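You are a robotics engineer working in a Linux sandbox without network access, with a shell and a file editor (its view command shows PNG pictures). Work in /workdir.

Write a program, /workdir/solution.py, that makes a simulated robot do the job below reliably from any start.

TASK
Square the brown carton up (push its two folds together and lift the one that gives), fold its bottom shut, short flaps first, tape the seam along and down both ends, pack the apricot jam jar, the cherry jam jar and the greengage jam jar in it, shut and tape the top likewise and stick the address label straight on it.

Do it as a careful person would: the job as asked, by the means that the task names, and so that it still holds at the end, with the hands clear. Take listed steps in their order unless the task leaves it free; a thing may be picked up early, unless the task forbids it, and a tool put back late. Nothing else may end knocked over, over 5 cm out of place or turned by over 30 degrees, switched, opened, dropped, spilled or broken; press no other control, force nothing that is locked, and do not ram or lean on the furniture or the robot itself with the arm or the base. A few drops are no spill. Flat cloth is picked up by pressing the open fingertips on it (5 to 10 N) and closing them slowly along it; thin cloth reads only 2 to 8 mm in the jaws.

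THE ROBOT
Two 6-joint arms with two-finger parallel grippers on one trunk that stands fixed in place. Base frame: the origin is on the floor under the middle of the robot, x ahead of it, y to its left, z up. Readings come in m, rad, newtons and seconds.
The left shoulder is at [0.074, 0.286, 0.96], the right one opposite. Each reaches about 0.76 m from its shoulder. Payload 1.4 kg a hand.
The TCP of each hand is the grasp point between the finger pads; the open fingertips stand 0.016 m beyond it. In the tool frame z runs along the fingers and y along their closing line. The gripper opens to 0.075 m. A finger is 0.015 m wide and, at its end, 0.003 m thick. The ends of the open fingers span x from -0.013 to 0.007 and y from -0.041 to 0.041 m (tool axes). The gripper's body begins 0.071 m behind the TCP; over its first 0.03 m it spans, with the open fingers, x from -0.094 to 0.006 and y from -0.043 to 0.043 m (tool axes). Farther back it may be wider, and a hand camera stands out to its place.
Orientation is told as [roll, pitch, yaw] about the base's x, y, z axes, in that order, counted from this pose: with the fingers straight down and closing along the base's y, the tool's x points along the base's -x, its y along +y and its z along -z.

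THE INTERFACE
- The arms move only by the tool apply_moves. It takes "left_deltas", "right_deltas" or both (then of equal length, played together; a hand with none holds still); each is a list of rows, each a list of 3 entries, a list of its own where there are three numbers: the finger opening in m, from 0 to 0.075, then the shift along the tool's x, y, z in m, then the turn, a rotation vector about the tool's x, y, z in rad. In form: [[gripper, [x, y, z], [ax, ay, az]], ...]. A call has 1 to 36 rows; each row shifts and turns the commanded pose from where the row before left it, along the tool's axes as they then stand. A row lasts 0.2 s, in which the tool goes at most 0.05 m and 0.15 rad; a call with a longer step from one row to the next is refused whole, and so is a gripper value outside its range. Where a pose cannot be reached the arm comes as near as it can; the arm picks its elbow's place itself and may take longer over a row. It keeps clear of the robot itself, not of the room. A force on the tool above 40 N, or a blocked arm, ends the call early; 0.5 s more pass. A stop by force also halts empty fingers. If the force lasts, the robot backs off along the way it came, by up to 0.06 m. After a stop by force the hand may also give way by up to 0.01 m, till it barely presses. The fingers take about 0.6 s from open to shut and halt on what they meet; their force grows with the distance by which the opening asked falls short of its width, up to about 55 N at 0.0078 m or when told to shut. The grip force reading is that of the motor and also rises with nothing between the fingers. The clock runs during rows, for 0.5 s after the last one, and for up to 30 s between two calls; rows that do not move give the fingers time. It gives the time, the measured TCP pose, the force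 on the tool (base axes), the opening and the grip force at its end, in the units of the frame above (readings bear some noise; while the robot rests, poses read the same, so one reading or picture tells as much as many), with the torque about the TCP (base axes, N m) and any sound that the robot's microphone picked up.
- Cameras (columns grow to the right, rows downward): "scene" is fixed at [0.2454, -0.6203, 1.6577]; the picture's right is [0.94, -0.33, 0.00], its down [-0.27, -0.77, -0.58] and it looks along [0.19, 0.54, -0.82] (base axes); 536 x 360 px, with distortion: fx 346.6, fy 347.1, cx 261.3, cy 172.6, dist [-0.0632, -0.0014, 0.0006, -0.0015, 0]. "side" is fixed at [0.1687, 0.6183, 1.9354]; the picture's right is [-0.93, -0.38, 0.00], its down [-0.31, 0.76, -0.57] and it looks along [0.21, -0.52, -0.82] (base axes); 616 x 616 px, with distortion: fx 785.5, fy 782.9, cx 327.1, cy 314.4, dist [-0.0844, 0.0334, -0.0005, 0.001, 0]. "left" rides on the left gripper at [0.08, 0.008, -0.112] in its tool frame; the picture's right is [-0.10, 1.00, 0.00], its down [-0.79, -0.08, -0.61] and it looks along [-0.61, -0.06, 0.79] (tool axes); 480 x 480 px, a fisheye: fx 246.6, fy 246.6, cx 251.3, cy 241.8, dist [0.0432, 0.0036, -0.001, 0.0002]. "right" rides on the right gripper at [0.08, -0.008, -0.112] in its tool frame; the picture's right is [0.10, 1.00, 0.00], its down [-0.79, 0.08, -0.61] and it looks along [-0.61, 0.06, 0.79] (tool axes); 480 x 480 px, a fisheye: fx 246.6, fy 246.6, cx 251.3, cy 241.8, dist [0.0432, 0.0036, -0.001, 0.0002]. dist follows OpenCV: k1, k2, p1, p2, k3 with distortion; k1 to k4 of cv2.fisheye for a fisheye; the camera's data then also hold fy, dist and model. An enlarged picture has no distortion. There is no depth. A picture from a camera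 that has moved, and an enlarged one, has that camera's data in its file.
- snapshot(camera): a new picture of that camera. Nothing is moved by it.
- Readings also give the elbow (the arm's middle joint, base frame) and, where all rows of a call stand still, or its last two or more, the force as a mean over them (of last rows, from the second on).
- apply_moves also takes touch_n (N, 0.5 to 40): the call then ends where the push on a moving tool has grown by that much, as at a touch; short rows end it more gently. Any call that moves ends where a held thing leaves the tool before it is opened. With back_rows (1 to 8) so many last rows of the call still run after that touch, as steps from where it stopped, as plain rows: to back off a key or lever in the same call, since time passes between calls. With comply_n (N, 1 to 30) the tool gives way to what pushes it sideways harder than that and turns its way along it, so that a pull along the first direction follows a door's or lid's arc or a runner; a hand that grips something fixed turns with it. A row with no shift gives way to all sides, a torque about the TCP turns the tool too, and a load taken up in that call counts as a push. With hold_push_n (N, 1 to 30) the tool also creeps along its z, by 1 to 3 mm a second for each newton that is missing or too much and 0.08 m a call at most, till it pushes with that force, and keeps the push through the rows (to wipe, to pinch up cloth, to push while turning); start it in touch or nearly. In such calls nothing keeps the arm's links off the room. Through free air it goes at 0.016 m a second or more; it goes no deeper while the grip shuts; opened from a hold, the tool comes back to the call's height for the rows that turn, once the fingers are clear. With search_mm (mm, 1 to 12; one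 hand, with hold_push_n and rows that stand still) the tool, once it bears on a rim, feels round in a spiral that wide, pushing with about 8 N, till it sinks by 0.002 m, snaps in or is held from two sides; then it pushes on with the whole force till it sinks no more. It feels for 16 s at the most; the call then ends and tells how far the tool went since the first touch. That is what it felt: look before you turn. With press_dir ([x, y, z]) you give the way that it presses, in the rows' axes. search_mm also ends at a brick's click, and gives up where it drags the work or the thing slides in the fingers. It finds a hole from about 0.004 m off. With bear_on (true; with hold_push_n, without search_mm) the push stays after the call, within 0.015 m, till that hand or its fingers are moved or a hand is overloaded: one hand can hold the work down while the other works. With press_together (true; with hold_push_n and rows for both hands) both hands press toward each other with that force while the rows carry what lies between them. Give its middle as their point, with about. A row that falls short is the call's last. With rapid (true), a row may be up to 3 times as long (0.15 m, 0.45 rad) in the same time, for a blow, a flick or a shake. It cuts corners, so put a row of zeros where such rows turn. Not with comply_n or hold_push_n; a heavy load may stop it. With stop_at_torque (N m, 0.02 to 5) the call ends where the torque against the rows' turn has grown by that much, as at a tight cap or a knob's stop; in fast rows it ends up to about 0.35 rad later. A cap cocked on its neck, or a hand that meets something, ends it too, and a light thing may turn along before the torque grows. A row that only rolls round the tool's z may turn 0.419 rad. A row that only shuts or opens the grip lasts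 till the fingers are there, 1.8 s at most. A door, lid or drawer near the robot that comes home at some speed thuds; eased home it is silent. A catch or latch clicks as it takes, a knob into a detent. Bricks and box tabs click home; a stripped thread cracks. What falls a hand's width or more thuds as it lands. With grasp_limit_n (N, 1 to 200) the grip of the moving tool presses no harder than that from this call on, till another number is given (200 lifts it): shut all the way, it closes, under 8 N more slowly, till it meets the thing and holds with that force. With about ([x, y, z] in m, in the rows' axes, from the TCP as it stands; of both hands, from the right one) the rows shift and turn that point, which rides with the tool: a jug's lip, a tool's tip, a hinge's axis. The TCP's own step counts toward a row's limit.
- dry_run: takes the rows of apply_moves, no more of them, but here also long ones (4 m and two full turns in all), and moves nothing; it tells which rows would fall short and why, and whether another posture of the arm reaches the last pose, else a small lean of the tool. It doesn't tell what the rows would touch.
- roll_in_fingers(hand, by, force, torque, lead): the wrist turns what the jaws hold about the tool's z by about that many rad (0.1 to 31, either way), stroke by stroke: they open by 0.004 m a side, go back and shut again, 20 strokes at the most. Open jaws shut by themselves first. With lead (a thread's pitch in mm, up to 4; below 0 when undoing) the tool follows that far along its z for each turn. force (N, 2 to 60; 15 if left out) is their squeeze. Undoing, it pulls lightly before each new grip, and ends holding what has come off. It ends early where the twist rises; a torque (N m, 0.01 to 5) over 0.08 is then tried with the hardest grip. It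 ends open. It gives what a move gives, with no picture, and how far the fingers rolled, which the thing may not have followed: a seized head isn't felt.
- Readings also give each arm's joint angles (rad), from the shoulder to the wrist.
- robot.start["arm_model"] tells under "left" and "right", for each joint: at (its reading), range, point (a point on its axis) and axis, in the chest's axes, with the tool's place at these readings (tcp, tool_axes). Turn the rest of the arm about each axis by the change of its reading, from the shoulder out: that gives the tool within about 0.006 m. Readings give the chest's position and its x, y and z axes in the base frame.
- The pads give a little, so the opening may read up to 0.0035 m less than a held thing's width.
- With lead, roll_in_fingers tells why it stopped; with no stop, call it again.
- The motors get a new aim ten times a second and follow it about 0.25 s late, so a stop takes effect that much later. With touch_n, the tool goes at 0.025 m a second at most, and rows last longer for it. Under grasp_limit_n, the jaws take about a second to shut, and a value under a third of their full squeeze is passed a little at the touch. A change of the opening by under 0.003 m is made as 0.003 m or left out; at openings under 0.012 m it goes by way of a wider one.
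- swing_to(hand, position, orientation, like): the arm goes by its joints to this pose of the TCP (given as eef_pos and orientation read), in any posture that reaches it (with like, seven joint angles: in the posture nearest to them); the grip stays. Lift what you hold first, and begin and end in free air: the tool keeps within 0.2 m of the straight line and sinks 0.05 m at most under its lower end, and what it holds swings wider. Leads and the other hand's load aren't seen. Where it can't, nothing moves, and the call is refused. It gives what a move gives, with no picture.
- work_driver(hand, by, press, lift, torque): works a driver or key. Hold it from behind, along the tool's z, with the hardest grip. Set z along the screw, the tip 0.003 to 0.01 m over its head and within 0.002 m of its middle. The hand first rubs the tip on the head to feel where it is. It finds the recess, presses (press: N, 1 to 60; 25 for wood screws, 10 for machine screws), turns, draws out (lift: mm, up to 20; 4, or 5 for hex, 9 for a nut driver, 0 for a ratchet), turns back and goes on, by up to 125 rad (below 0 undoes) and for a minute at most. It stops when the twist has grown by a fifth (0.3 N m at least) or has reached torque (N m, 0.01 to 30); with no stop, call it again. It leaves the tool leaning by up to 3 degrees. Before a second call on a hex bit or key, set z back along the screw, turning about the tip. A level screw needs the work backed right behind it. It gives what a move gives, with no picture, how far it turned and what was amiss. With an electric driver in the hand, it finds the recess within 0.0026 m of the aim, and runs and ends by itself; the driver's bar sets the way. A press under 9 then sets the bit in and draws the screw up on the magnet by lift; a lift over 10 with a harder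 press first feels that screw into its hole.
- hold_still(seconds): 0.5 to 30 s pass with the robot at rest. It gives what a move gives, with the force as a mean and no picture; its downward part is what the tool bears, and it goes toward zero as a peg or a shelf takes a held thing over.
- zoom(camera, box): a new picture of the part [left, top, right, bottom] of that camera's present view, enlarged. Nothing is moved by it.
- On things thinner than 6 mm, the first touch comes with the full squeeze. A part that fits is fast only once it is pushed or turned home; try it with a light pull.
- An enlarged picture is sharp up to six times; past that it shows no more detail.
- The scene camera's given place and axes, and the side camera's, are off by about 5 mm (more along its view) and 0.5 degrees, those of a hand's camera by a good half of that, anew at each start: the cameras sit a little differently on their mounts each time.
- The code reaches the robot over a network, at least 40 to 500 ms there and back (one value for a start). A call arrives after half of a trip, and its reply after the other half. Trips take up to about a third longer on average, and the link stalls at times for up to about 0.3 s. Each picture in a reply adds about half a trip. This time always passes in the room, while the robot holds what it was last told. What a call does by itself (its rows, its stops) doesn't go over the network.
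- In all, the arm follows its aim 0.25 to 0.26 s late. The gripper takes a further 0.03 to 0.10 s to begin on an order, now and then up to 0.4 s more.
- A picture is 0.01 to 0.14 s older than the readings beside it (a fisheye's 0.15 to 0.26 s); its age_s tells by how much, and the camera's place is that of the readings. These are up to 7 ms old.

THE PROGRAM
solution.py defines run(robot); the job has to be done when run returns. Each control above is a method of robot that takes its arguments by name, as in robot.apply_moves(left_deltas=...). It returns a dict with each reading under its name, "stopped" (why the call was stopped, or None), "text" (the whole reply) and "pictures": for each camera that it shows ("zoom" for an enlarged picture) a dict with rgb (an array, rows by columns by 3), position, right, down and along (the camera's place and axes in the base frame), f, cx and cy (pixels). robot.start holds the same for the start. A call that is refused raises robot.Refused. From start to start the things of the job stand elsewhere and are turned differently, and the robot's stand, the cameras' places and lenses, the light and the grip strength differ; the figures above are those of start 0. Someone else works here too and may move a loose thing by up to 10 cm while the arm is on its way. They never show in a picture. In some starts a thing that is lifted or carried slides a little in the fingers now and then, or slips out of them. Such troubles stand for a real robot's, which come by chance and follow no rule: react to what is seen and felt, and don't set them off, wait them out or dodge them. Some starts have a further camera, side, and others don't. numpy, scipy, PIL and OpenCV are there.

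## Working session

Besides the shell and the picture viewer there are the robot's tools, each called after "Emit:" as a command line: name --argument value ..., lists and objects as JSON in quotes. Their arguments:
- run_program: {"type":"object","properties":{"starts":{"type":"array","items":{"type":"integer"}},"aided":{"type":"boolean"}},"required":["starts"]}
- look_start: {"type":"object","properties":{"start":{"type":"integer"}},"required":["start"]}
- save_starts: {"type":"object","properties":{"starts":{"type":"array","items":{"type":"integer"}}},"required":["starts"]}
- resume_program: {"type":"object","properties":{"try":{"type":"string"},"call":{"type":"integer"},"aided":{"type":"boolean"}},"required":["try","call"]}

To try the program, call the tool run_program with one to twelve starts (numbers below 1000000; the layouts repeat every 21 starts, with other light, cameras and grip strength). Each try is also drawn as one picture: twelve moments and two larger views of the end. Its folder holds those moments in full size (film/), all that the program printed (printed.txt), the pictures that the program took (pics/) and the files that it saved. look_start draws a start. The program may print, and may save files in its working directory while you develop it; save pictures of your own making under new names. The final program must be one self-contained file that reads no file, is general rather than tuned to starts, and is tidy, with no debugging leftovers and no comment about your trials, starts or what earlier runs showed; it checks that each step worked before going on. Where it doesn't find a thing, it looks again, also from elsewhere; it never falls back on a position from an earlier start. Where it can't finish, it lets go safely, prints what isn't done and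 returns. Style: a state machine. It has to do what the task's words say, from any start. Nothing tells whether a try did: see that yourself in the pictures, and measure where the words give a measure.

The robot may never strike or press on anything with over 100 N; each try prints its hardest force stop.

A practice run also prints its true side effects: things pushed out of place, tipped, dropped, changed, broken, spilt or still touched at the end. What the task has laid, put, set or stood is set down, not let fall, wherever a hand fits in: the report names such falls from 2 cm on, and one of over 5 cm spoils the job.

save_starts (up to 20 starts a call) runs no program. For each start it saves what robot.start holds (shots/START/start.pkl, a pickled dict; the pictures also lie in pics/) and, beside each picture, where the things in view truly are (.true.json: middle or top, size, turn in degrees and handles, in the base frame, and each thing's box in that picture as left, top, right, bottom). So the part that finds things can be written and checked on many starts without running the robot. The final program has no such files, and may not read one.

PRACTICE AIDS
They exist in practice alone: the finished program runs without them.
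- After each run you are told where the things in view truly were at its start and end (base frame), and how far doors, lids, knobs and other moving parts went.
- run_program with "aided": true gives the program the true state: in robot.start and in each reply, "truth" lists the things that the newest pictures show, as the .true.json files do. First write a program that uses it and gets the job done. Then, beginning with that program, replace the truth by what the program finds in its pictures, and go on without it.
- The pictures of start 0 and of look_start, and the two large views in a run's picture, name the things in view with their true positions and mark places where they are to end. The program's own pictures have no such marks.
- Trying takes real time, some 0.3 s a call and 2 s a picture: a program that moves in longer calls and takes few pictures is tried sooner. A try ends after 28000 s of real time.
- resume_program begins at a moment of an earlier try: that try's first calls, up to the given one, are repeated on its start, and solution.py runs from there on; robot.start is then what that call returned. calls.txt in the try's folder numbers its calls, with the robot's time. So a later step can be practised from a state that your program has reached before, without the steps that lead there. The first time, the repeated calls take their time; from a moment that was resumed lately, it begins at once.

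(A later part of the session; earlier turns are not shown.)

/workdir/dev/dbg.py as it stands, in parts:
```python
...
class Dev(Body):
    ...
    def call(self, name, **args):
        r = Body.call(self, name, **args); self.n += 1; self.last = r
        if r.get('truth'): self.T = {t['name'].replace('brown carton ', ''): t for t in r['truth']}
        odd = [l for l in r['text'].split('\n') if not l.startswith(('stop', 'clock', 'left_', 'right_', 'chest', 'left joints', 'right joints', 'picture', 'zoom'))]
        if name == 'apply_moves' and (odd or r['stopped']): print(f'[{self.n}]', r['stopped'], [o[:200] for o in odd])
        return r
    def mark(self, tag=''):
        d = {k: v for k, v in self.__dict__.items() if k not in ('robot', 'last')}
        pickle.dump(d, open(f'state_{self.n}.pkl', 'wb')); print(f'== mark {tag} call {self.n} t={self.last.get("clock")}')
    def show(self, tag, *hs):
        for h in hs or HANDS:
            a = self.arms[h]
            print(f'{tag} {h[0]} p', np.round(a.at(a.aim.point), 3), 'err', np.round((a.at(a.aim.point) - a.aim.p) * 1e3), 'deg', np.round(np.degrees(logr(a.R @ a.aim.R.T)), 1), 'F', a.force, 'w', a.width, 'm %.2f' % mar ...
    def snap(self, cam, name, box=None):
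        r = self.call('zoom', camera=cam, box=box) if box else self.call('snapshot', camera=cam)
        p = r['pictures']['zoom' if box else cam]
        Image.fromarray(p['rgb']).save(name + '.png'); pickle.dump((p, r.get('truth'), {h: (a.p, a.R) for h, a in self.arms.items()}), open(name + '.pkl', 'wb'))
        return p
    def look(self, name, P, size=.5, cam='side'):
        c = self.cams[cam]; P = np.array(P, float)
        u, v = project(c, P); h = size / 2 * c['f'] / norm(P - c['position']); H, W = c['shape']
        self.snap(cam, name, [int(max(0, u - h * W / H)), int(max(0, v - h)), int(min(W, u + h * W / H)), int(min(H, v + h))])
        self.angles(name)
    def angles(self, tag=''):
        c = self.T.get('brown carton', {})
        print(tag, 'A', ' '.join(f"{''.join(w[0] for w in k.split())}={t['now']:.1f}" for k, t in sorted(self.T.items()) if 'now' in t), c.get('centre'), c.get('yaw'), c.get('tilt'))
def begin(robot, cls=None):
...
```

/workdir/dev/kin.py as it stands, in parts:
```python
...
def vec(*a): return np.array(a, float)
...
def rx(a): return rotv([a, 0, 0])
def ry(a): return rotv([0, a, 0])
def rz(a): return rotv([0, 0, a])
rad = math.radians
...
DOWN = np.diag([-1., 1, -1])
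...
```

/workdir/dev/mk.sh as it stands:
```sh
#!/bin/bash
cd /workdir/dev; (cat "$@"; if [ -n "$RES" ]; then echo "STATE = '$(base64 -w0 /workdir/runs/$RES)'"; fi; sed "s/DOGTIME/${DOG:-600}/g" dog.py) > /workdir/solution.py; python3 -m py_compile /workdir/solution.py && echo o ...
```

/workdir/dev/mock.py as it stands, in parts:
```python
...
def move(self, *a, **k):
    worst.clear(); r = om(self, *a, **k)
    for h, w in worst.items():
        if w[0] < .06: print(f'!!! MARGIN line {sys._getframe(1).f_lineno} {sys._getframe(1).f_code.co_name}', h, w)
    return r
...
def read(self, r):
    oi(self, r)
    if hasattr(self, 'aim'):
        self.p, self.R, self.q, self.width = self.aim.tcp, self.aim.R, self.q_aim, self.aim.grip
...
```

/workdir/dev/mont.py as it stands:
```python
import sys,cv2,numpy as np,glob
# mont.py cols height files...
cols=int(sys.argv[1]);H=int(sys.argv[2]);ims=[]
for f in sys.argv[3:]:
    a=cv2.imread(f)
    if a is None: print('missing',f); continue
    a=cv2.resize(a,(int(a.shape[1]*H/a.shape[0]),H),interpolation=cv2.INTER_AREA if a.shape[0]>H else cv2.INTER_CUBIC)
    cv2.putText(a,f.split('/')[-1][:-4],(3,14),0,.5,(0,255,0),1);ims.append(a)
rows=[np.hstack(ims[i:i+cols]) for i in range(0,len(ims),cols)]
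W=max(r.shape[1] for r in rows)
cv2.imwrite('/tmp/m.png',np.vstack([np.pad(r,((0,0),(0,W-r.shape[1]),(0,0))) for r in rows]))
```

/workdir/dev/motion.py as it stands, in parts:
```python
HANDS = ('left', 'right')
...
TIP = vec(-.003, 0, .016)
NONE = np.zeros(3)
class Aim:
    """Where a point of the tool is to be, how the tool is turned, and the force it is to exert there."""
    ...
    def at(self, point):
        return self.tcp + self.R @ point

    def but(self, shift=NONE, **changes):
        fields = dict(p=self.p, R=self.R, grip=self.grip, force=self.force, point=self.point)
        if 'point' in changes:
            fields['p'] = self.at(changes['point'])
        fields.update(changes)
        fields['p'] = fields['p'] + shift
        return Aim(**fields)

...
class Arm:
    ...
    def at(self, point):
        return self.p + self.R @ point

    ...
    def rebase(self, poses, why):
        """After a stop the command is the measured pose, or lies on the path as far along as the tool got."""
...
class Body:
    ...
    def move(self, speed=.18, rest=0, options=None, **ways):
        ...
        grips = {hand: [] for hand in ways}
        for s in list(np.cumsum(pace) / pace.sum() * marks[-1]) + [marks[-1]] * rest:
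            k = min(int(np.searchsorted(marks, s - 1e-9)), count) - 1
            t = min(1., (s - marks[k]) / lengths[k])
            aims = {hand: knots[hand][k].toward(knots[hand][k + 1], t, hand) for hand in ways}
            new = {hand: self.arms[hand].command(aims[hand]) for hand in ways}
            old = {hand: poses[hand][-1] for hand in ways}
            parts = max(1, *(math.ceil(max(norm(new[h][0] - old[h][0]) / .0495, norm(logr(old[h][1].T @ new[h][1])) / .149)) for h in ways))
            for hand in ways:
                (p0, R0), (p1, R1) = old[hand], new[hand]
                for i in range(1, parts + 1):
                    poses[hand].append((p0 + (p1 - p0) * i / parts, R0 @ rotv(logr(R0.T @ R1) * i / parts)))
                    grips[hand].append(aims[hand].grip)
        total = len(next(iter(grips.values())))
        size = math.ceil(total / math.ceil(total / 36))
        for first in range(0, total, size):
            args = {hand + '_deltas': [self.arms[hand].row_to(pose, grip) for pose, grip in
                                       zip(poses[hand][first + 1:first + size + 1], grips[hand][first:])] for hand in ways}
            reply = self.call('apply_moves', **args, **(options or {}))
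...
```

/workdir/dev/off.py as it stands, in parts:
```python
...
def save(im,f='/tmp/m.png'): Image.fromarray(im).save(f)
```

Emit:
run_program --starts '[0]' --aided true

```text
start 0: the program ran to its end; ended at 17 s after 11 calls; force stops 0; side effects: parcel back is still touched; picture: runs/017_start0/film.png
truly, at the start (base frame, m): brown carton middle [0.526, 0.044, 0.742], turned -85.0 degrees; apricot jam jar middle [0.411, -0.336, 0.782], turned -78.0 degrees; brown carton inside top [0.484, 0.04, 0.819], turned -85.0 degrees; cherry jam jar middle [0.433, -0.443, 0.782], turned -78.0 degrees; greengage jam jar middle [0.505, -0.372, 0.782], turned -78.0 degrees; address label middle [0.41, 0.26, 0.815], turned -100.0 degrees; brown carton left bottom flap middle [0.441, 0.066, 0.749], turned to 0.0 degrees (shut 90.0, open 0.0); brown carton front bottom flap middle [0.44, 0.036, 0.742], turned to 0.0 degrees (shut 90.0, open 0.0); label feeder middle [0.436, 0.255, 0.777], turned -100.0 degrees; jam board middle [0.461, -0.381, 0.746], turned -78.0 degrees; brown carton back bottom flap middle [0.454, -0.113, 0.751], turned to 0.0 degrees (shut 90.0, open 0.0); brown carton left wall middle [0.523, 0.074, 0.749], turned to 2.0 degrees (shut 90.0, open 0.0); brown carton right bottom flap middle [0.46, -0.143, 0.744], turned to -0.0 degrees (shut 90.0, open 0.0); brown carton back wall middle [0.54, -0.106, 0.751], turned to 178.0 degrees (shut 90.0, open 0.0); brown carton left top flap middle [0.605, 0.081, 0.749], turned to 0.0 degrees (shut 90.0, open 0.0); brown carton front top flap middle [0.612, 0.052, 0.742], turned to 0.0 degrees (shut 90.0, open 0.0)
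truly, at the end (base frame, m): brown carton middle [0.527, 0.044, 0.742], turned -85.0 degrees; apricot jam jar middle [0.411, -0.336, 0.782], turned -78.0 degrees; brown carton inside top [0.485, 0.039, 0.818], turned -85.0 degrees; cherry jam jar middle [0.433, -0.443, 0.782], turned -78.0 degrees; greengage jam jar middle [0.505, -0.372, 0.782], turned -78.0 degrees; address label middle [0.41, 0.26, 0.815], turned -100.0 degrees; brown carton back bottom flap middle [0.455, -0.114, 0.751], turned to -0.7 degrees (shut 90.0, open 0.0); brown carton left wall middle [0.524, 0.074, 0.748], turned to 2.0 degrees (shut 90.0, open 0.0); brown carton right bottom flap middle [0.462, -0.144, 0.744], turned to -0.0 degrees (shut 90.0, open 0.0); brown carton front bottom flap middle [0.441, 0.035, 0.742], turned to 0.1 degrees (shut 90.0, open 0.0); brown carton left bottom flap middle [0.442, 0.066, 0.748], turned to 0.0 degrees (shut 90.0, open 0.0); brown carton front top flap middle [0.613, 0.052, 0.742], turned to 0.0 degrees (shut 90.0, open 0.0); brown carton left top flap middle [0.606, 0.081, 0.748], turned to 0.0 degrees (shut 90.0, open 0.0); brown carton back wall middle [0.541, -0.106, 0.751], turned to 178.0 degrees (shut 90.0, open 0.0); brown carton back top flap middle [0.627, -0.097, 0.75], turned to 0.5 degrees (shut 90.0, open 0.0); label feeder middle [0.436, 0.255, 0.777], turned -100.0 degrees
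truly, parts that move: brown carton left bottom flap turns from 90 (shut) to 0 (open) degrees: 0 at the start, 0 to 0 on the way, 0 at the end; brown carton front bottom flap turns from 90 (shut) to 0 (open) degrees: 0 at the start, 0 to 0.1 on the way, 0.1 at the end; brown carton back bottom flap turns from 90 (shut) to 0 (open) degrees: 0 at the start, -5.3 to 0.5 on the way, -0.7 at the end; brown carton left wall turns from 90 (shut) to 0 (open) degrees: 2 at the start, 2 to 2 on the way, 2 at the end; brown carton right bottom flap turns from 90 (shut) to 0 (open) degrees: -0 at the start, -0 to -0 on the way, -0 at the end; brown carton back wall turns from 90 (shut) to 0 (open) degrees: 178 at the start, 178 to 178 on the way, 178 at the end; brown carton left top flap turns from 90 (shut) to 0 (open) degrees: 0 at the start, 0 to 0 on the way, 0 at the end; brown carton front top flap turns from 90 (shut) to 0 (open) degrees: 0 at the start, 0 to 0 on the way, 0 at the end
down l p [0.525 0.027 0.753] err [-3.  3.  5.] deg [ 0.   0.8 -0. ] F [-1.   1.1 13.6] w 0.0748 m 0.17
down r p [ 0.4   -0.146  0.736] err [-2. -3. -3.] deg [-1.1  0.7  0.1] F [-1.7 -0.7  4.3] w 0.0 m 0.89
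in r p [ 0.421 -0.14   0.74 ] err [5. 2. 1.] deg [ 0.1 -1.1 -0. ] F [-3.5 -1.5  2.3] w 0.0 m 0.94
 A bbf=0.5 btf=0.5 bw=178.0 fbf=0.1 ftf=0.0 lbf=0.0 ltf=0.0 lw=2.0 rbf=-0.0 [0.526, 0.044, 0.742] -85.0 0
== mark  call 3 t=7.4
up r p [ 0.421 -0.138  0.743] err [ 4.  3. -2.] deg [ 0.8 -0.3  0.2] F [-0.9  0.7 -2.5] w 0.0 m 0.90
 A bbf=-1.1 btf=0.5 bw=178.0 fbf=0.1 ftf=0.0 lbf=0.0 ltf=0.0 lw=2.0 rbf=-0.0 [0.526, 0.044, 0.742] -85.0 0
up r p [ 0.422 -0.138  0.748] err [ 5.  3. -2.] deg [ 0.8 -0.3  0.2] F [ 0.2  0.9 -3. ] w 0.0 m 0.85
 A bbf=-5.3 btf=0.5 bw=178.0 fbf=0.1 ftf=0.0 lbf=0.0 ltf=0.0 lw=2.0 rbf=-0.0 [0.526, 0.044, 0.742] -85.0 0
up r p [ 0.437 -0.133  0.768] err [20.  8. 13.] deg [ 2.1 -4.2 -0.5] F [ 1.1  0.4 -0.4] w 0.0 m 0.81
 A bbf=-0.7 btf=0.5 bw=178.0 fbf=0.1 ftf=0.0 lbf=0.0 ltf=0.0 lw=2.0 rbf=-0.0 [0.527, 0.044, 0.742] -85.0 0
up r p [ 0.43  -0.138  0.77 ] err [6. 2. 5.] deg [ 0.7 -1.5  0.1] F [0.9 0.  1. ] w 0.0 m 0.59
 A bbf=-0.7 btf=0.5 bw=178.0 fbf=0.1 ftf=0.0 lbf=0.0 ltf=0.0 lw=2.0 [0.527, 0.044, 0.742] -85.0 0
up r p [ 0.452 -0.137  0.771] err [0. 1. 1.] deg [ 0.3 -0.1  0.1] F [-1.1 -1.1  0.8] w 0.0 m 0.69
 A bbf=-0.7 btf=0.5 bw=178.0 fbf=0.1 ftf=0.0 lbf=0.0 ltf=0.0 lw=2.0 [0.527, 0.044, 0.742] -85.0 0
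a2 A bbf=-0.7 btf=0.5 bw=178.0 fbf=0.1 ftf=0.0 lbf=0.0 ltf=0.0 lw=2.0 rbf=-0.0 [0.527, 0.044, 0.742] -85.0 0
== mark  call 11 t=None
wall 34 s
```

```bash
cd /workdir/dev; cat > e1.py <<'E'
def run(robot):
    b = begin(robot); T = b.T
    c = vec(*T['brown carton']['centre']); yaw = rad(T['brown carton']['yaw']); c[2] = .74
    e = vec(math.cos(yaw), math.sin(yaw), 0); Q = rz(yaw + math.pi/2); n = -Q @ X
    A = c - e*.105
    P = lambda s, d, z: A + e*s + n*d + Z*z
    RL = Q @ ry(-.4) @ DOWN
    RR = lambda t: Q @ ry(-t) @ rz(math.pi/2) @ DOWN
    R = lambda d, z, t, f=NONE, s=.23, g=0: Aim(P(s, d, z), RR(t), g, f, TIP)
    L = lambda z, f=NONE: Aim(P(.09, 0, z), RL, .075, f, TIP)
    b.move(left=[L(.12), L(.03)], right=[R(.145, .15, .9), R(.145, .02, .9)])
    b.move(left=L(.008, -Z*6), right=R(.14, .001, .9, -Z), speed=.05); b.show('down')
    b.move(right=R(.122, .001, .9, -n*3 - Z), speed=.04); b.show('in', 'right'); b.angles()
    b.snap('right', 'a0'); b.mark()
    for d, z in ((.12, .007), (.115, .013), (.10, .018)):
        b.move(right=R(d, z, .9, -n*3), speed=.04); b.show('up', 'right'); b.angles()
    b.move(right=R(.09, .012, .9, -n*2, .18), speed=.04); b.show('up', 'right'); b.angles()
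    b.snap('right', 'a1'); b.look('a2', P(.2, .05, .03), .4)
    b.mark()
E
DOG=200 ./mk.sh kin.py motion.py dbg.py e1.py; timeout 60 python3 mock.py 0 | tail -8
```

```text
ok
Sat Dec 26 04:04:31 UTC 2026
== mark  call 4 t=7.3
== mark  call 10 t=13.1
wall 0 s
sim time 13.100000000000001
```

Emit:
run_program --starts '[0]' --aided true

```text
start 0: the program ran to its end; ended at 14 s after 10 calls; force stops 0; side effects: parcel left is still touched; picture: runs/018_start0/film.png
truly, at the start (base frame, m): brown carton middle [0.526, 0.044, 0.742], turned -85.0 degrees; apricot jam jar middle [0.411, -0.336, 0.782], turned -78.0 degrees; brown carton inside top [0.484, 0.04, 0.819], turned -85.0 degrees; cherry jam jar middle [0.433, -0.443, 0.782], turned -78.0 degrees; greengage jam jar middle [0.505, -0.372, 0.782], turned -78.0 degrees; address label middle [0.41, 0.26, 0.815], turned -100.0 degrees; brown carton left bottom flap middle [0.441, 0.066, 0.749], turned to 0.0 degrees (shut 90.0, open 0.0); brown carton front bottom flap middle [0.44, 0.036, 0.742], turned to 0.0 degrees (shut 90.0, open 0.0); label feeder middle [0.436, 0.255, 0.777], turned -100.0 degrees; jam board middle [0.461, -0.381, 0.746], turned -78.0 degrees; brown carton back bottom flap middle [0.454, -0.113, 0.751], turned to 0.0 degrees (shut 90.0, open 0.0); brown carton left wall middle [0.523, 0.074, 0.749], turned to 2.0 degrees (shut 90.0, open 0.0); brown carton right bottom flap middle [0.46, -0.143, 0.744], turned to -0.0 degrees (shut 90.0, open 0.0); brown carton back wall middle [0.54, -0.106, 0.751], turned to 178.0 degrees (shut 90.0, open 0.0); brown carton left top flap middle [0.605, 0.081, 0.749], turned to 0.0 degrees (shut 90.0, open 0.0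); brown carton front top flap middle [0.612, 0.052, 0.742], turned to 0.0 degrees (shut 90.0, open 0.0)
truly, at the end (base frame, m): brown carton middle [0.527, 0.043, 0.742], turned -85.0 degrees; apricot jam jar middle [0.411, -0.336, 0.782], turned -78.0 degrees; brown carton inside top [0.485, 0.039, 0.818], turned -85.0 degrees; cherry jam jar middle [0.433, -0.443, 0.782], turned -78.0 degrees; greengage jam jar middle [0.505, -0.372, 0.782], turned -78.0 degrees; address label middle [0.41, 0.26, 0.815], turned -100.0 degrees; brown carton left wall middle [0.524, 0.073, 0.748], turned to 2.0 degrees (shut 90.0, open 0.0); brown carton left bottom flap middle [0.442, 0.066, 0.748], turned to 0.0 degrees (shut 90.0, open 0.0); brown carton front bottom flap middle [0.441, 0.035, 0.742], turned to 0.3 degrees (shut 90.0, open 0.0); brown carton back bottom flap middle [0.455, -0.114, 0.751], turned to -0.2 degrees (shut 90.0, open 0.0); brown carton left top flap middle [0.606, 0.081, 0.748], turned to 0.0 degrees (shut 90.0, open 0.0); brown carton front top flap middle [0.613, 0.052, 0.742], turned to 0.1 degrees (shut 90.0, open 0.0); brown carton right bottom flap middle [0.462, -0.144, 0.744], turned to -0.0 degrees (shut 90.0, open 0.0); brown carton back wall middle [0.541, -0.106, 0.751], turned to 178.0 degrees (shut 90.0, open 0.0); brown carton back top flap middle [0.627, -0.098, 0.75], turned to 0.5 degrees (shut 90.0, open 0.0); label feeder middle [0.436, 0.255, 0.777], turned -100.0 degrees
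truly, parts that move: brown carton left bottom flap turns from 90 (shut) to 0 (open) degrees: 0 at the start, 0 to 0 on the way, 0 at the end; brown carton front bottom flap turns from 90 (shut) to 0 (open) degrees: 0 at the start, 0 to 0.3 on the way, 0.3 at the end; brown carton back bottom flap turns from 90 (shut) to 0 (open) degrees: 0 at the start, -0.2 to 0 on the way, -0.2 at the end; brown carton left wall turns from 90 (shut) to 0 (open) degrees: 2 at the start, 2 to 2 on the way, 2 at the end; brown carton right bottom flap turns from 90 (shut) to 0 (open) degrees: -0 at the start, -0 to -0 on the way, -0 at the end; brown carton back wall turns from 90 (shut) to 0 (open) degrees: 178 at the start, 178 to 178 on the way, 178 at the end; brown carton left top flap turns from 90 (shut) to 0 (open) degrees: 0 at the start, 0 to 0 on the way, 0 at the end; brown carton front top flap turns from 90 (shut) to 0 (open) degrees: 0 at the start, 0 to 0.1 on the way, 0.1 at the end
down l p [0.521 0.062 0.753] err [-4.  4.  5.] deg [ 0.5  1.1 -0.1] F [-2.1  1.3 11.5] w 0.0748 m 0.50
down r p [ 0.395 -0.092  0.735] err [-2.  0. -6.] deg [-0.6  1.2  0.4] F [-2.6 -1.4  2.8] w 0.0 m 0.64
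in r p [ 0.418 -0.088  0.742] err [3. 3. 1.] deg [ 0.6 -0.1 -0. ] F [-1.6 -1.2  1.6] w 0.0 m 0.69
 A bbf=0.0 btf=0.5 bw=178.0 fbf=0.3 ftf=0.1 lbf=0.0 ltf=0.0 lw=2.0 rbf=-0.0 [0.526, 0.044, 0.742] -85.0 0
== mark  call 4 t=None
up r p [ 0.419 -0.088  0.745] err [ 2.  3. -2.] deg [ 0.4 -0.   0.2] F [-2.9 -0.1 -0.8] w 0.0 m 0.69
 A bbf=-0.0 btf=0.5 bw=178.0 fbf=0.3 ftf=0.1 lbf=0.0 ltf=0.0 lw=2.0 rbf=-0.0 [0.526, 0.044, 0.742] -85.0 0
up r p [ 0.433 -0.083  0.761] err [11.  7.  8.] deg [ 1.5 -1.8 -0.2] F [-0.1 -0.3 -0.3] w 0.0 m 0.70
 A bbf=-0.2 btf=0.5 bw=178.0 fbf=0.3 ftf=0.1 lbf=0.0 ltf=0.0 lw=2.0 rbf=-0.0 [0.527, 0.044, 0.742] -85.0 0
up r p [ 0.448 -0.083  0.767] err [11.  6.  9.] deg [ 1.6 -2.2 -0.4] F [ 0.4  0.2 -1.6] w 0.0 m 0.74
 A bbf=-0.2 btf=0.5 bw=178.0 fbf=0.3 ftf=0.1 lbf=0.0 ltf=0.0 lw=2.0 rbf=-0.0 [0.527, 0.044, 0.742] -85.0 0
up r p [ 0.451 -0.034  0.76 ] err [8. 4. 8.] deg [ 1.6 -1.5 -0.3] F [-0.4 -1.3  0.5] w 0.0 m 0.94
 A bbf=-0.2 btf=0.5 bw=178.0 fbf=0.3 ftf=0.1 lbf=0.0 ltf=0.0 lw=2.0 rbf=-0.0 [0.527, 0.043, 0.742] -85.0 0
a2 A bbf=-0.2 btf=0.5 bw=178.0 fbf=0.3 ftf=0.1 lbf=0.0 ltf=0.0 lw=2.0 rbf=-0.0 [0.527, 0.043, 0.742] -85.0 0
== mark  call 10 t=None
wall 27 s
```

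```bash
cd /workdir; python3 - <<'E'
from PIL import Image
im=Image.open('runs/018_start0/a0.png').crop((170,130,370,330)).resize((800,800),Image.LANCZOS); im.save('/tmp/a.png')
E
python3 dev/mont.py 3 600 runs/018_start0/a0.png /tmp/a.png runs/018_start0/a1.png
```

```text
(no output)
```

View /tmp/m.png

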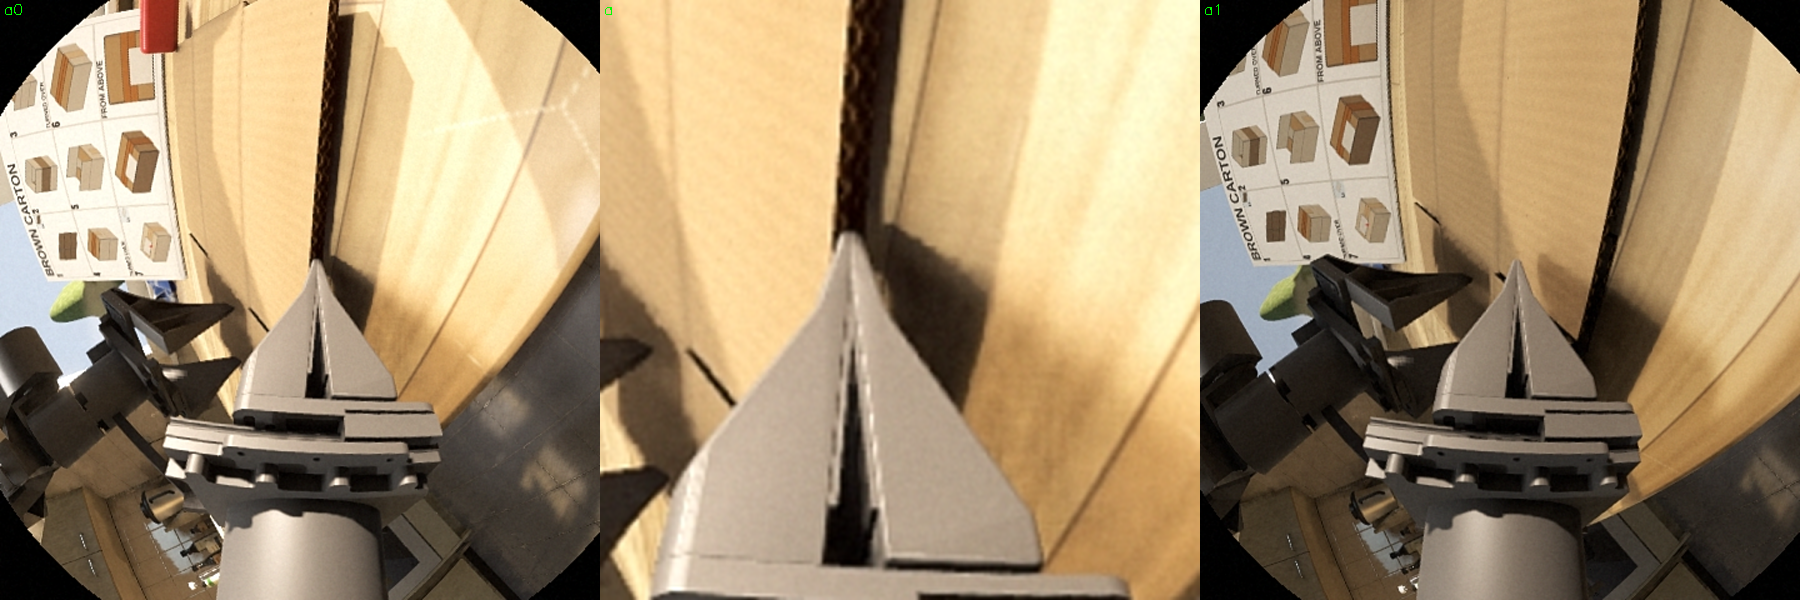

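```bash
cd /workdir/dev; cat > e1.py <<'E'
def run(robot):
    b = begin(robot); T = b.T
    c = vec(*T['brown carton']['centre']); yaw = rad(T['brown carton']['yaw']); c[2] = .74
    e = vec(math.cos(yaw), math.sin(yaw), 0); Q = rz(yaw + math.pi/2); n = -Q @ X
    A = c - e*.105
    P = lambda s, d, z: A + e*s + n*d + Z*z
    RL = Q @ ry(-.4) @ DOWN
    RR = lambda t: Q @ ry(-t) @ rz(math.pi/2) @ DOWN
    z0 = 0
    R = lambda d, z, t, f=NONE, s=.23, g=0: Aim(P(s, d, z + z0), RR(t), g, f, TIP)
    L = lambda z, f=NONE: Aim(P(.09, 0, z), RL, .075, f, TIP)
    b.move(left=[L(.12), L(.03)], right=[R(.145, .15, .9), R(.145, .02, .9)])
    b.move(left=L(.01, -Z*5), right=R(.14, -.004, .9, -Z*3), speed=.05); b.show('down')
    z0 = b.right.at(TIP)[2] - .74
    b.move(right=R(.122, 0, .9, -n*4 - Z*2), speed=.04); b.show('in', 'right'); b.angles()
    b.snap('right', 'a0'); b.mark()
    for d, z in ((.118, .005), (.112, .010), (.10, .016)):
        b.move(right=R(d, z, .9, -n*4), speed=.04); b.show('up', 'right'); b.angles()
    b.move(right=R(.09, .012, .9, -n*2, .18), speed=.04); b.show('up', 'right'); b.angles()
    b.snap('right', 'a1'); b.look('a2', P(.2, .05, .03), .4)
    b.mark()
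E
DOG=200 ./mk.sh kin.py motion.py dbg.py e1.py; timeout 60 python3 mock.py 0 | tail -8
```

```text
ok
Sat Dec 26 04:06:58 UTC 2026
== mark  call 4 t=7.5
== mark  call 10 t=13.3
wall 0 s
sim time 13.3
```

Emit:
run_program --starts '[0]' --aided true

```text
start 0: the program ran to its end; ended at 15 s after 10 calls; force stops 1, the hardest at 40 N; side effects: parcel left is still touched; parcel back bottom is still touched; picture: runs/019_start0/film.png
truly, at the start (base frame, m): brown carton middle [0.526, 0.044, 0.742], turned -85.0 degrees; apricot jam jar middle [0.411, -0.336, 0.782], turned -78.0 degrees; brown carton inside top [0.484, 0.04, 0.819], turned -85.0 degrees; cherry jam jar middle [0.433, -0.443, 0.782], turned -78.0 degrees; greengage jam jar middle [0.505, -0.372, 0.782], turned -78.0 degrees; address label middle [0.41, 0.26, 0.815], turned -100.0 degrees; brown carton left bottom flap middle [0.441, 0.066, 0.749], turned to 0.0 degrees (shut 90.0, open 0.0); brown carton front bottom flap middle [0.44, 0.036, 0.742], turned to 0.0 degrees (shut 90.0, open 0.0); label feeder middle [0.436, 0.255, 0.777], turned -100.0 degrees; jam board middle [0.461, -0.381, 0.746], turned -78.0 degrees; brown carton back bottom flap middle [0.454, -0.113, 0.751], turned to 0.0 degrees (shut 90.0, open 0.0); brown carton left wall middle [0.523, 0.074, 0.749], turned to 2.0 degrees (shut 90.0, open 0.0); brown carton right bottom flap middle [0.46, -0.143, 0.744], turned to -0.0 degrees (shut 90.0, open 0.0); brown carton back wall middle [0.54, -0.106, 0.751], turned to 178.0 degrees (shut 90.0, open 0.0); brown carton left top flap middle [0.605, 0.081, 0.749], turned to 0.0 degrees (shut 90.0, open 0.0); brown carton front top flap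 middle [0.612, 0.052, 0.742], turned to 0.0 degrees (shut 90.0, open 0.0)
truly, at the end (base frame, m): brown carton middle [0.566, 0.06, 0.742], turned -93.0 degrees; apricot jam jar middle [0.411, -0.336, 0.782], turned -78.0 degrees; brown carton inside top [0.523, 0.062, 0.819], turned -93.0 degrees; cherry jam jar middle [0.433, -0.443, 0.782], turned -78.0 degrees; greengage jam jar middle [0.505, -0.372, 0.782], turned -78.0 degrees; address label middle [0.41, 0.26, 0.815], turned -100.0 degrees; brown carton front bottom flap middle [0.479, 0.064, 0.742], turned to 0.0 degrees (shut 90.0, open 0.0); brown carton left bottom flap middle [0.485, 0.094, 0.749], turned to 0.0 degrees (shut 90.0, open 0.0); brown carton left wall middle [0.567, 0.09, 0.749], turned to 2.0 degrees (shut 90.0, open 0.0); brown carton back bottom flap middle [0.472, -0.085, 0.752], turned to -1.4 degrees (shut 90.0, open 0.0); brown carton right bottom flap middle [0.474, -0.116, 0.744], turned to -0.0 degrees (shut 90.0, open 0.0); brown carton left top flap middle [0.649, 0.086, 0.749], turned to -0.0 degrees (shut 90.0, open 0.0); brown carton front top flap middle [0.652, 0.055, 0.742], turned to 0.4 degrees (shut 90.0, open 0.0); brown carton back wall middle [0.558, -0.09, 0.751], turned to 178.0 degrees (shut 90.0, open 0.0); label feeder middle [0.436, 0.255, 0.777], turned -100.0 degrees; brown carton back top flap middle [0.644, -0.094, 0.751], turned to 0.3 degrees (shut 90.0, open 0.0)
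truly, parts that move: brown carton left bottom flap turns from 90 (shut) to 0 (open) degrees: 0 at the start, 0 to 0 on the way, 0 at the end; brown carton front bottom flap turns from 90 (shut) to 0 (open) degrees: 0 at the start, 0 to 0 on the way, 0 at the end; brown carton back bottom flap turns from 90 (shut) to 0 (open) degrees: 0 at the start, -2.8 to 0 on the way, -1.4 at the end; brown carton left wall turns from 90 (shut) to 0 (open) degrees: 2 at the start, 2 to 2 on the way, 2 at the end; brown carton right bottom flap turns from 90 (shut) to 0 (open) degrees: -0 at the start, -0 to -0 on the way, -0 at the end; brown carton back wall turns from 90 (shut) to 0 (open) degrees: 178 at the start, 178 to 178 on the way, 178 at the end; brown carton left top flap turns from 90 (shut) to 0 (open) degrees: 0 at the start, 0 to 0 on the way, -0 at the end; brown carton front top flap turns from 90 (shut) to 0 (open) degrees: 0 at the start, 0 to 0.4 on the way, 0.4 at the end
down l p [0.521 0.063 0.753] err [-4.  4.  3.] deg [ 0.5  1.1 -0. ] F [-1.7  1.  11.3] w 0.0748 m 0.50
down r p [ 0.394 -0.093  0.734] err [-3.  0. -2.] deg [-1.1  0.3  0.4] F [-6.4 -1.5  8.7] w 0.0 m 0.64
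[3] stopped in row 3 (right hand): the force on the tool passed its limit at 40 N (the readings are from after the stop); the commanded pose is now the measured one []
in r p [ 0.395 -0.09   0.749] err [0. 0. 0.] deg [0. 0. 0.] F [-0.4  0.   0.3] w 0.0 m 0.67
 A bbf=0.0 btf=0.4 bw=178.0 fbf=0.0 ftf=0.0 lbf=0.0 ltf=0.0 lw=2.0 rbf=-0.0 [0.526, 0.044, 0.742] -85.0 0
== mark  call 4 t=None
up r p [ 0.421 -0.089  0.74 ] err [2. 1. 1.] deg [ 0.2 -0.7 -0.2] F [-2.7 -0.6 -1.5] w 0.0 m 0.70
 A bbf=-0.3 btf=0.5 bw=178.0 fbf=0.0 ftf=0.0 lbf=0.0 ltf=0.0 lw=2.0 rbf=-0.0 [0.527, 0.043, 0.742] -84.0 0
up r p [ 0.424 -0.091  0.741] err [-1. -1. -3.] deg [-0.5  0.2 -0.2] F [-1.9 -0.7 -2.3] w 0.0 m 0.72
 A bbf=-0.9 btf=0.5 bw=178.0 fbf=0.0 ftf=0.0 lbf=0.0 ltf=0.0 lw=2.0 rbf=-0.0 [0.529, 0.043, 0.742] -84.0 0
up r p [ 0.436 -0.092  0.744] err [-2. -3. -6.] deg [-0.6  0.6 -0.4] F [-2.  -1.3 -2. ] w 0.0 m 0.75
 A bbf=-2.8 btf=0.1 bw=178.0 fbf=0.0 ftf=0.4 lbf=0.0 ltf=0.0 lw=2.0 rbf=-0.0 [0.537, 0.044, 0.742] -82.0 0
up r p [ 0.439 -0.044  0.741] err [-4. -5. -5.] deg [-1.1  0.5 -0.7] F [-2.  -2.2  0.4] w 0.0 m 0.94
 A bbf=-1.4 btf=0.3 bw=178.0 fbf=0.0 ftf=0.4 lbf=0.0 ltf=-0.0 lw=2.0 rbf=-0.0 [0.565, 0.06, 0.742] -93.0 0
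a2 A bbf=-1.4 btf=0.3 bw=178.0 fbf=0.0 ftf=0.4 lbf=0.0 ltf=-0.0 lw=2.0 rbf=-0.0 [0.566, 0.06, 0.742] -93.0 0
== mark  call 10 t=None
wall 31 s
```

```bash
cd /workdir; python3 - <<'E'
from PIL import Image
im=Image.open('runs/019_start0/a1.png').crop((170,130,370,330)).resize((800,800),Image.LANCZOS); im.save('/tmp/a.png')
E
python3 dev/mont.py 3 520 runs/019_start0/a1.png /tmp/a.png runs/019_start0/a2.png
```

```text
(no output)
```

View /tmp/m.png

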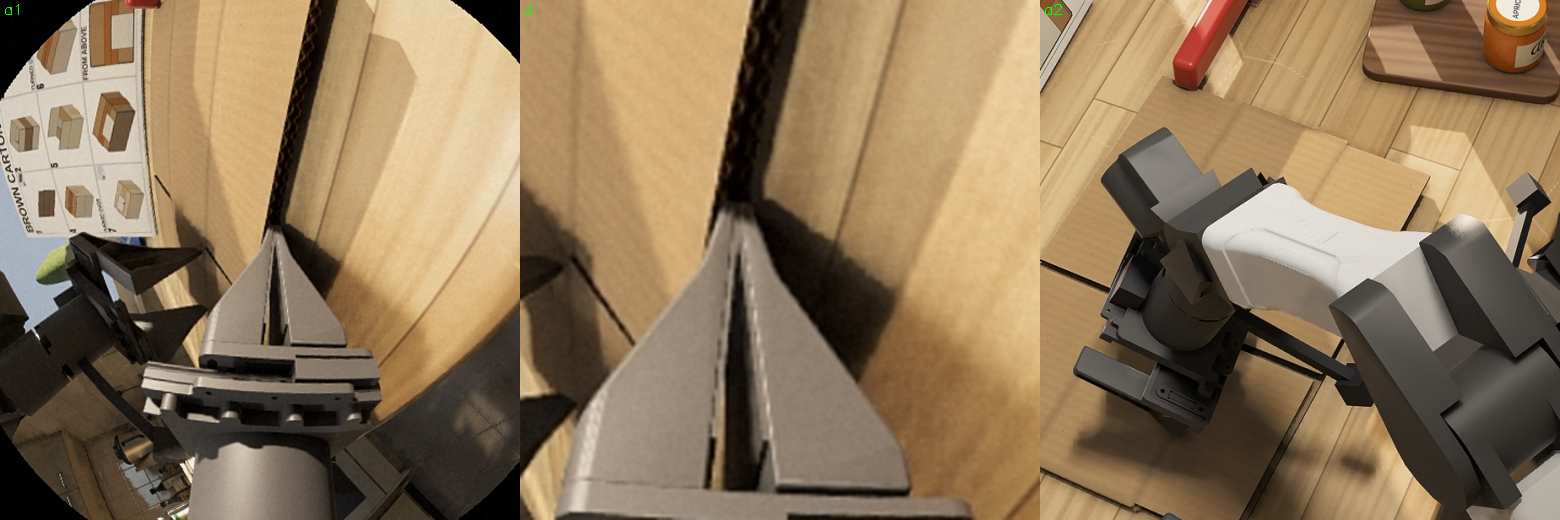

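```bash
cd /workdir/dev; cat > e1.py <<'E'
def run(robot):
    b = begin(robot); T = b.T
    b.show('now')
    yaw = rad(T['brown carton']['yaw']); Q = rz(yaw + math.pi/2); n = -Q @ X
    l = b.left.aim.but(p=b.left.at(TIP)); r = b.right.aim.but(p=b.right.at(TIP))
    b.move(left=l.but(force=n*5 - Z*10), right=r.but(force=-n*6), speed=.04); b.show('push'); b.angles()
    for z in (.006, .012, .02, .03, .04):
        b.move(right=r.but(Z*z - n*z*.2, force=-n*6), speed=.04); b.show('up %g' % z); b.angles()
    b.snap('right', 'a1'); b.look('a2', r.p, .4)
    b.mark()
E
RES=019_start0/state_10.pkl DOG=200 ./mk.sh kin.py motion.py dbg.py e1.py; timeout 60 python3 mock.py 0 | tail -8
```

```text
ok
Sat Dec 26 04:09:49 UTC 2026
== mark  call 18 t=7.0
wall 0 s
sim time 7.0
```

Emit:
resume_program --try "019_start0" --call 10 --aided true

```text
start 0: the program ran to its end; ended at 22 s after 8 calls; force stops 1, the hardest at 40 N; side effects: parcel left bottom is still touched; parcel back bottom is still touched; picture: runs/020_start0/film.png
truly, at the start (base frame, m): brown carton middle [0.526, 0.044, 0.742], turned -85.0 degrees; apricot jam jar middle [0.411, -0.336, 0.782], turned -78.0 degrees; brown carton inside top [0.484, 0.04, 0.819], turned -85.0 degrees; cherry jam jar middle [0.433, -0.443, 0.782], turned -78.0 degrees; greengage jam jar middle [0.505, -0.372, 0.782], turned -78.0 degrees; address label middle [0.41, 0.26, 0.815], turned -100.0 degrees; brown carton left bottom flap middle [0.441, 0.066, 0.749], turned to 0.0 degrees (shut 90.0, open 0.0); brown carton front bottom flap middle [0.44, 0.036, 0.742], turned to 0.0 degrees (shut 90.0, open 0.0); label feeder middle [0.436, 0.255, 0.777], turned -100.0 degrees; jam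 board middle [0.461, -0.381, 0.746], turned -78.0 degrees; brown carton back bottom flap middle [0.454, -0.113, 0.751], turned to 0.0 degrees (shut 90.0, open 0.0); brown carton left wall middle [0.523, 0.074, 0.749], turned to 2.0 degrees (shut 90.0, open 0.0); brown carton right bottom flap middle [0.46, -0.143, 0.744], turned to -0.0 degrees (shut 90.0, open 0.0); brown carton back wall middle [0.54, -0.106, 0.751], turned to 178.0 degrees (shut 90.0, open 0.0); brown carton left top flap middle [0.605, 0.081, 0.749], turned to 0.0 degrees (shut 90.0, open 0.0); brown carton front top flap middle [0.612, 0.052, 0.742], turned to 0.0 degrees (shut 90.0, open 0.0)
truly, at the end (base frame, m): brown carton middle [0.545, 0.071, 0.743], turned -84.0 degrees; apricot jam jar middle [0.411, -0.336, 0.782], turned -78.0 degrees; brown carton inside top [0.504, 0.067, 0.821], turned -84.0 degrees; cherry jam jar middle [0.433, -0.443, 0.782], turned -78.0 degrees; greengage jam jar middle [0.505, -0.372, 0.782], turned -78.0 degrees; address label middle [0.41, 0.26, 0.815], turned -100.0 degrees; brown carton front bottom flap middle [0.459, 0.061, 0.744], turned to -1.2 degrees (shut 90.0, open 0.0); brown carton left bottom flap middle [0.459, 0.092, 0.75], turned to 1.5 degrees (shut 90.0, open 0.0); brown carton back bottom flap middle [0.476, -0.087, 0.763], turned to -13.3 degrees (shut 90.0, open 0.0); brown carton left wall middle [0.541, 0.101, 0.749], turned to 2.0 degrees (shut 90.0, open 0.0); brown carton right bottom flap middle [0.482, -0.117, 0.748], turned to -0.0 degrees (shut 90.0, open 0.0); brown carton back wall middle [0.561, -0.078, 0.753], turned to 178.0 degrees (shut 90.0, open 0.0); brown carton left top flap middle [0.623, 0.109, 0.748], turned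 to -0.5 degrees (shut 90.0, open 0.0); brown carton front top flap middle [0.63, 0.08, 0.742], turned to 1.0 degrees (shut 90.0, open 0.0); label feeder middle [0.436, 0.255, 0.777], turned -100.0 degrees; brown carton back top flap middle [0.647, -0.069, 0.751], turned to 0.4 degrees (shut 90.0, open 0.0)
truly, parts that move: brown carton left bottom flap turns from 90 (shut) to 0 (open) degrees: 0 at the start, 0 to 1.5 on the way, 1.5 at the end; brown carton front bottom flap turns from 90 (shut) to 0 (open) degrees: 0 at the start, -1.2 to 0 on the way, -1.2 at the end; brown carton back bottom flap turns from 90 (shut) to 0 (open) degrees: 0 at the start, -13.3 to 0 on the way, -13.3 at the end; brown carton left wall turns from 90 (shut) to 0 (open) degrees: 2 at the start, 2 to 2 on the way, 2 at the end; brown carton right bottom flap turns from 90 (shut) to 0 (open) degrees: -0 at the start, -0 to -0 on the way, -0 at the end; brown carton back wall turns from 90 (shut) to 0 (open) degrees: 178 at the start, 178 to 178 on the way, 178 at the end; brown carton left top flap turns from 90 (shut) to 0 (open) degrees: 0 at the start, -0.5 to 0 on the way, -0.5 at the end; brown carton front top flap turns from 90 (shut) to 0 (open) degrees: 0 at the start, 0 to 1 on the way, 1 at the end
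now l p [0.527 0.064 0.756] err [2. 5. 6.] deg [ 0.7 -0.3  0.4] F [-0.4  1.   0.8] w 0.0751 m 0.50
now r p [ 0.439 -0.044  0.741] err [-4. -5. -5.] deg [-1.1  0.5 -0.7] F [-2.  -2.2  0.4] w 0.0 m 0.94
push l p [0.497 0.07  0.756] err [-30.   6.  -1.] deg [ 1.3  6.5 -0.5] F [ 4.2 -0.8  3.6] w 0.0751 m 0.50
push r p [ 0.44  -0.05   0.742] err [ 1. -6.  1.] deg [-0.6 -0.7 -1.6] F [-1.9 -0.8  0. ] w 0.0 m 0.93
 A bbf=-1.9 btf=0.4 bw=178.0 fbf=0.0 ftf=0.4 lbf=0.4 ltf=-0.0 lw=2.0 rbf=-0.0 [0.548, 0.072, 0.742] -85.0 0
up 0.006 l p [0.493 0.07  0.755] err [-34.   6.  -1.] deg [ 1.2  7.4 -0.7] F [ 3.3 -1.5  2.7] w 0.0751 m 0.50
up 0.006 r p [ 0.44  -0.05   0.744] err [ 0. -7. -3.] deg [-0.7 -0.7 -1.6] F [ 0.   1.  -2.7] w 0.0 m 0.92
 A bbf=-3.0 btf=0.4 bw=178.0 fbf=0.0 ftf=0.4 lbf=0.4 ltf=-0.0 lw=2.0 rbf=-0.0 [0.548, 0.072, 0.742] -85.0 0
up 0.012 l p [0.492 0.069 0.755] err [-35.   5.  -2.] deg [ 0.9  7.6 -0.7] F [ 4.1 -1.2  2.9] w 0.0751 m 0.50
up 0.012 r p [ 0.441 -0.051  0.746] err [-0. -8. -7.] deg [-1.  -0.1 -1.3] F [-1.4  2.  -3.2] w 0.0 m 0.92
 A bbf=-4.4 btf=0.4 bw=178.0 fbf=-0.0 ftf=0.4 lbf=0.4 ltf=-0.0 lw=2.0 rbf=-0.0 [0.547, 0.071, 0.742] -84.0 0
up 0.02 l p [0.491 0.069 0.755] err [-36.   5.  -2.] deg [ 0.8  7.9 -0.8] F [ 4.5 -1.   2.5] w 0.0751 m 0.50
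up 0.02 r p [ 0.441 -0.052  0.75 ] err [ -2.  -8. -11.] deg [-1.3  0.9 -0.9] F [-0.4  1.5 -3.8] w 0.0 m 0.92
 A bbf=-7.4 btf=0.4 bw=178.0 fbf=-0.1 ftf=0.4 lbf=0.5 ltf=-0.0 lw=2.0 rbf=-0.0 [0.546, 0.071, 0.742] -84.0 0
up 0.03 l p [0.49  0.069 0.755] err [-37.   5.  -1.] deg [ 0.8  8.2 -0.9] F [ 3.5 -1.4  3.7] w 0.0751 m 0.50
up 0.03 r p [ 0.441 -0.052  0.757] err [ -4.  -8. -14.] deg [-1.5  1.8 -0.5] F [-0.9  1.8 -5.1] w 0.0 m 0.92
 A bbf=-10.9 btf=0.4 bw=178.0 fbf=-0.8 ftf=0.4 lbf=1.2 ltf=-0.0 lw=2.0 rbf=-0.0 [0.545, 0.071, 0.742] -84.0 0
up 0.04 l p [0.49  0.069 0.757] err [-37.   5.   0.] deg [ 0.6  8.2 -0.8] F [ 2.5 -0.5  4.6] w 0.0751 m 0.50
up 0.04 r p [ 0.442 -0.053  0.762] err [ -5.  -9. -19.] deg [-1.4  2.5 -0.2] F [-1.5 -0.2 -6.6] w 0.0 m 0.93
 A bbf=-13.3 btf=0.4 bw=178.0 fbf=-1.2 ftf=1.0 lbf=1.5 ltf=-0.5 lw=2.0 rbf=-0.0 [0.545, 0.071, 0.743] -84.0 1
a2 A bbf=-13.3 btf=0.4 bw=178.0 fbf=-1.2 ftf=1.0 lbf=1.5 ltf=-0.5 lw=2.0 rbf=-0.0 [0.545, 0.071, 0.743] -84.0 1
== mark  call 18 t=None
wall 21 s
```

```bash
cd /workdir/dev; python3 - <<'E'
s=open('motion.py').read()
s=s.replace("""                for hand in ways:
                    self.arms[hand].rebase(poses[hand][first:first + size + 1], reply['stopped'])
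""","""                for hand in HANDS if 'measured' in reply['stopped'] else ways:
                    self.arms[hand].rebase(poses.get(hand, [])[first:first + size + 1], reply['stopped'])
""")
open('motion.py','w').write(s)
E
cat > e1.py <<'E'
def run(robot):
    b = begin(robot); T = b.T
    def geo():
        T = b.T; c = vec(*T['brown carton']['centre']); yaw = rad(T['brown carton']['yaw']); c[2] = .74
        e = vec(math.cos(yaw), math.sin(yaw), 0); Q = rz(yaw + math.pi/2)
        return c - e*.105, e, -Q @ X, Q
    A, e, n, Q = geo()
    P = lambda s, d, z: A + e*s + n*d + Z*z
    RL = Q @ rx(-.35) @ ry(-.2) @ rz(-1.2) @ DOWN
    RR = lambda t: Q @ ry(-t) @ rz(math.pi/2) @ DOWN
    z0 = 0
    R = lambda d, z, t, f=NONE, s=.225, g=0: Aim(P(s, d, z + z0), RR(t), g, f, TIP)
    L = lambda d, z, f=NONE: Aim(P(.13, d, z), RL, 0, f, TIP)
    b.move(left=[L(0, .12), L(0, .03)], right=[R(.135, .15, .9), R(.135, .02, .9)])
    b.move(left=L(0, .01, -Z*7), right=R(.135, -.003, .9, -Z*2), speed=.05); b.show('down')
    z0 = b.right.at(TIP)[2] - .739
    b.move(left=L(.016, .01, -Z*10 + n*6), right=R(.135, 0, .9, -Z*2 - n*2), speed=.04); b.show('in'); b.angles()
    b.snap('right', 'a0'); b.mark()
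    d0 = (b.right.at(TIP) - A) @ n; dl = (b.left.at(TIP) - A) @ n
    for a in (5, 15, 30, 45, 60):
        u = n*math.cos(rad(a)) + Z*math.sin(rad(a)); v = Z*math.cos(rad(a)) - n*math.sin(rad(a))
        f = -u*4 + v*min(6, a*.4)
        b.move(right=R(d0 - .076*(1 - math.cos(rad(a))), .076*math.sin(rad(a)), .9, f), left=L(dl, .01, -Z*14 - n*(f @ n)), speed=.04); b.show(f'up {a}'); b.angles()
    b.snap('right', 'a1'); b.look('a2', P(.2, .05, .03), .4)
    b.mark()
    b.move(right=R(.16, .05, .9), left=L(dl, .01, -Z*8), speed=.05); b.angles('free')
    b.call('hold_still', seconds=3); b.angles('later')
    b.snap('right', 'a3'); b.mark()
E
DOG=200 ./mk.sh kin.py motion.py dbg.py e1.py; timeout 60 python3 mock.py 0 | tail -8
```

```text
ok
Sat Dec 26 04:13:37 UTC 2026
== mark  call 4 t=7.7
== mark  call 11 t=14.8
== mark  call 14 t=17.1
wall 1 s
sim time 17.1
```

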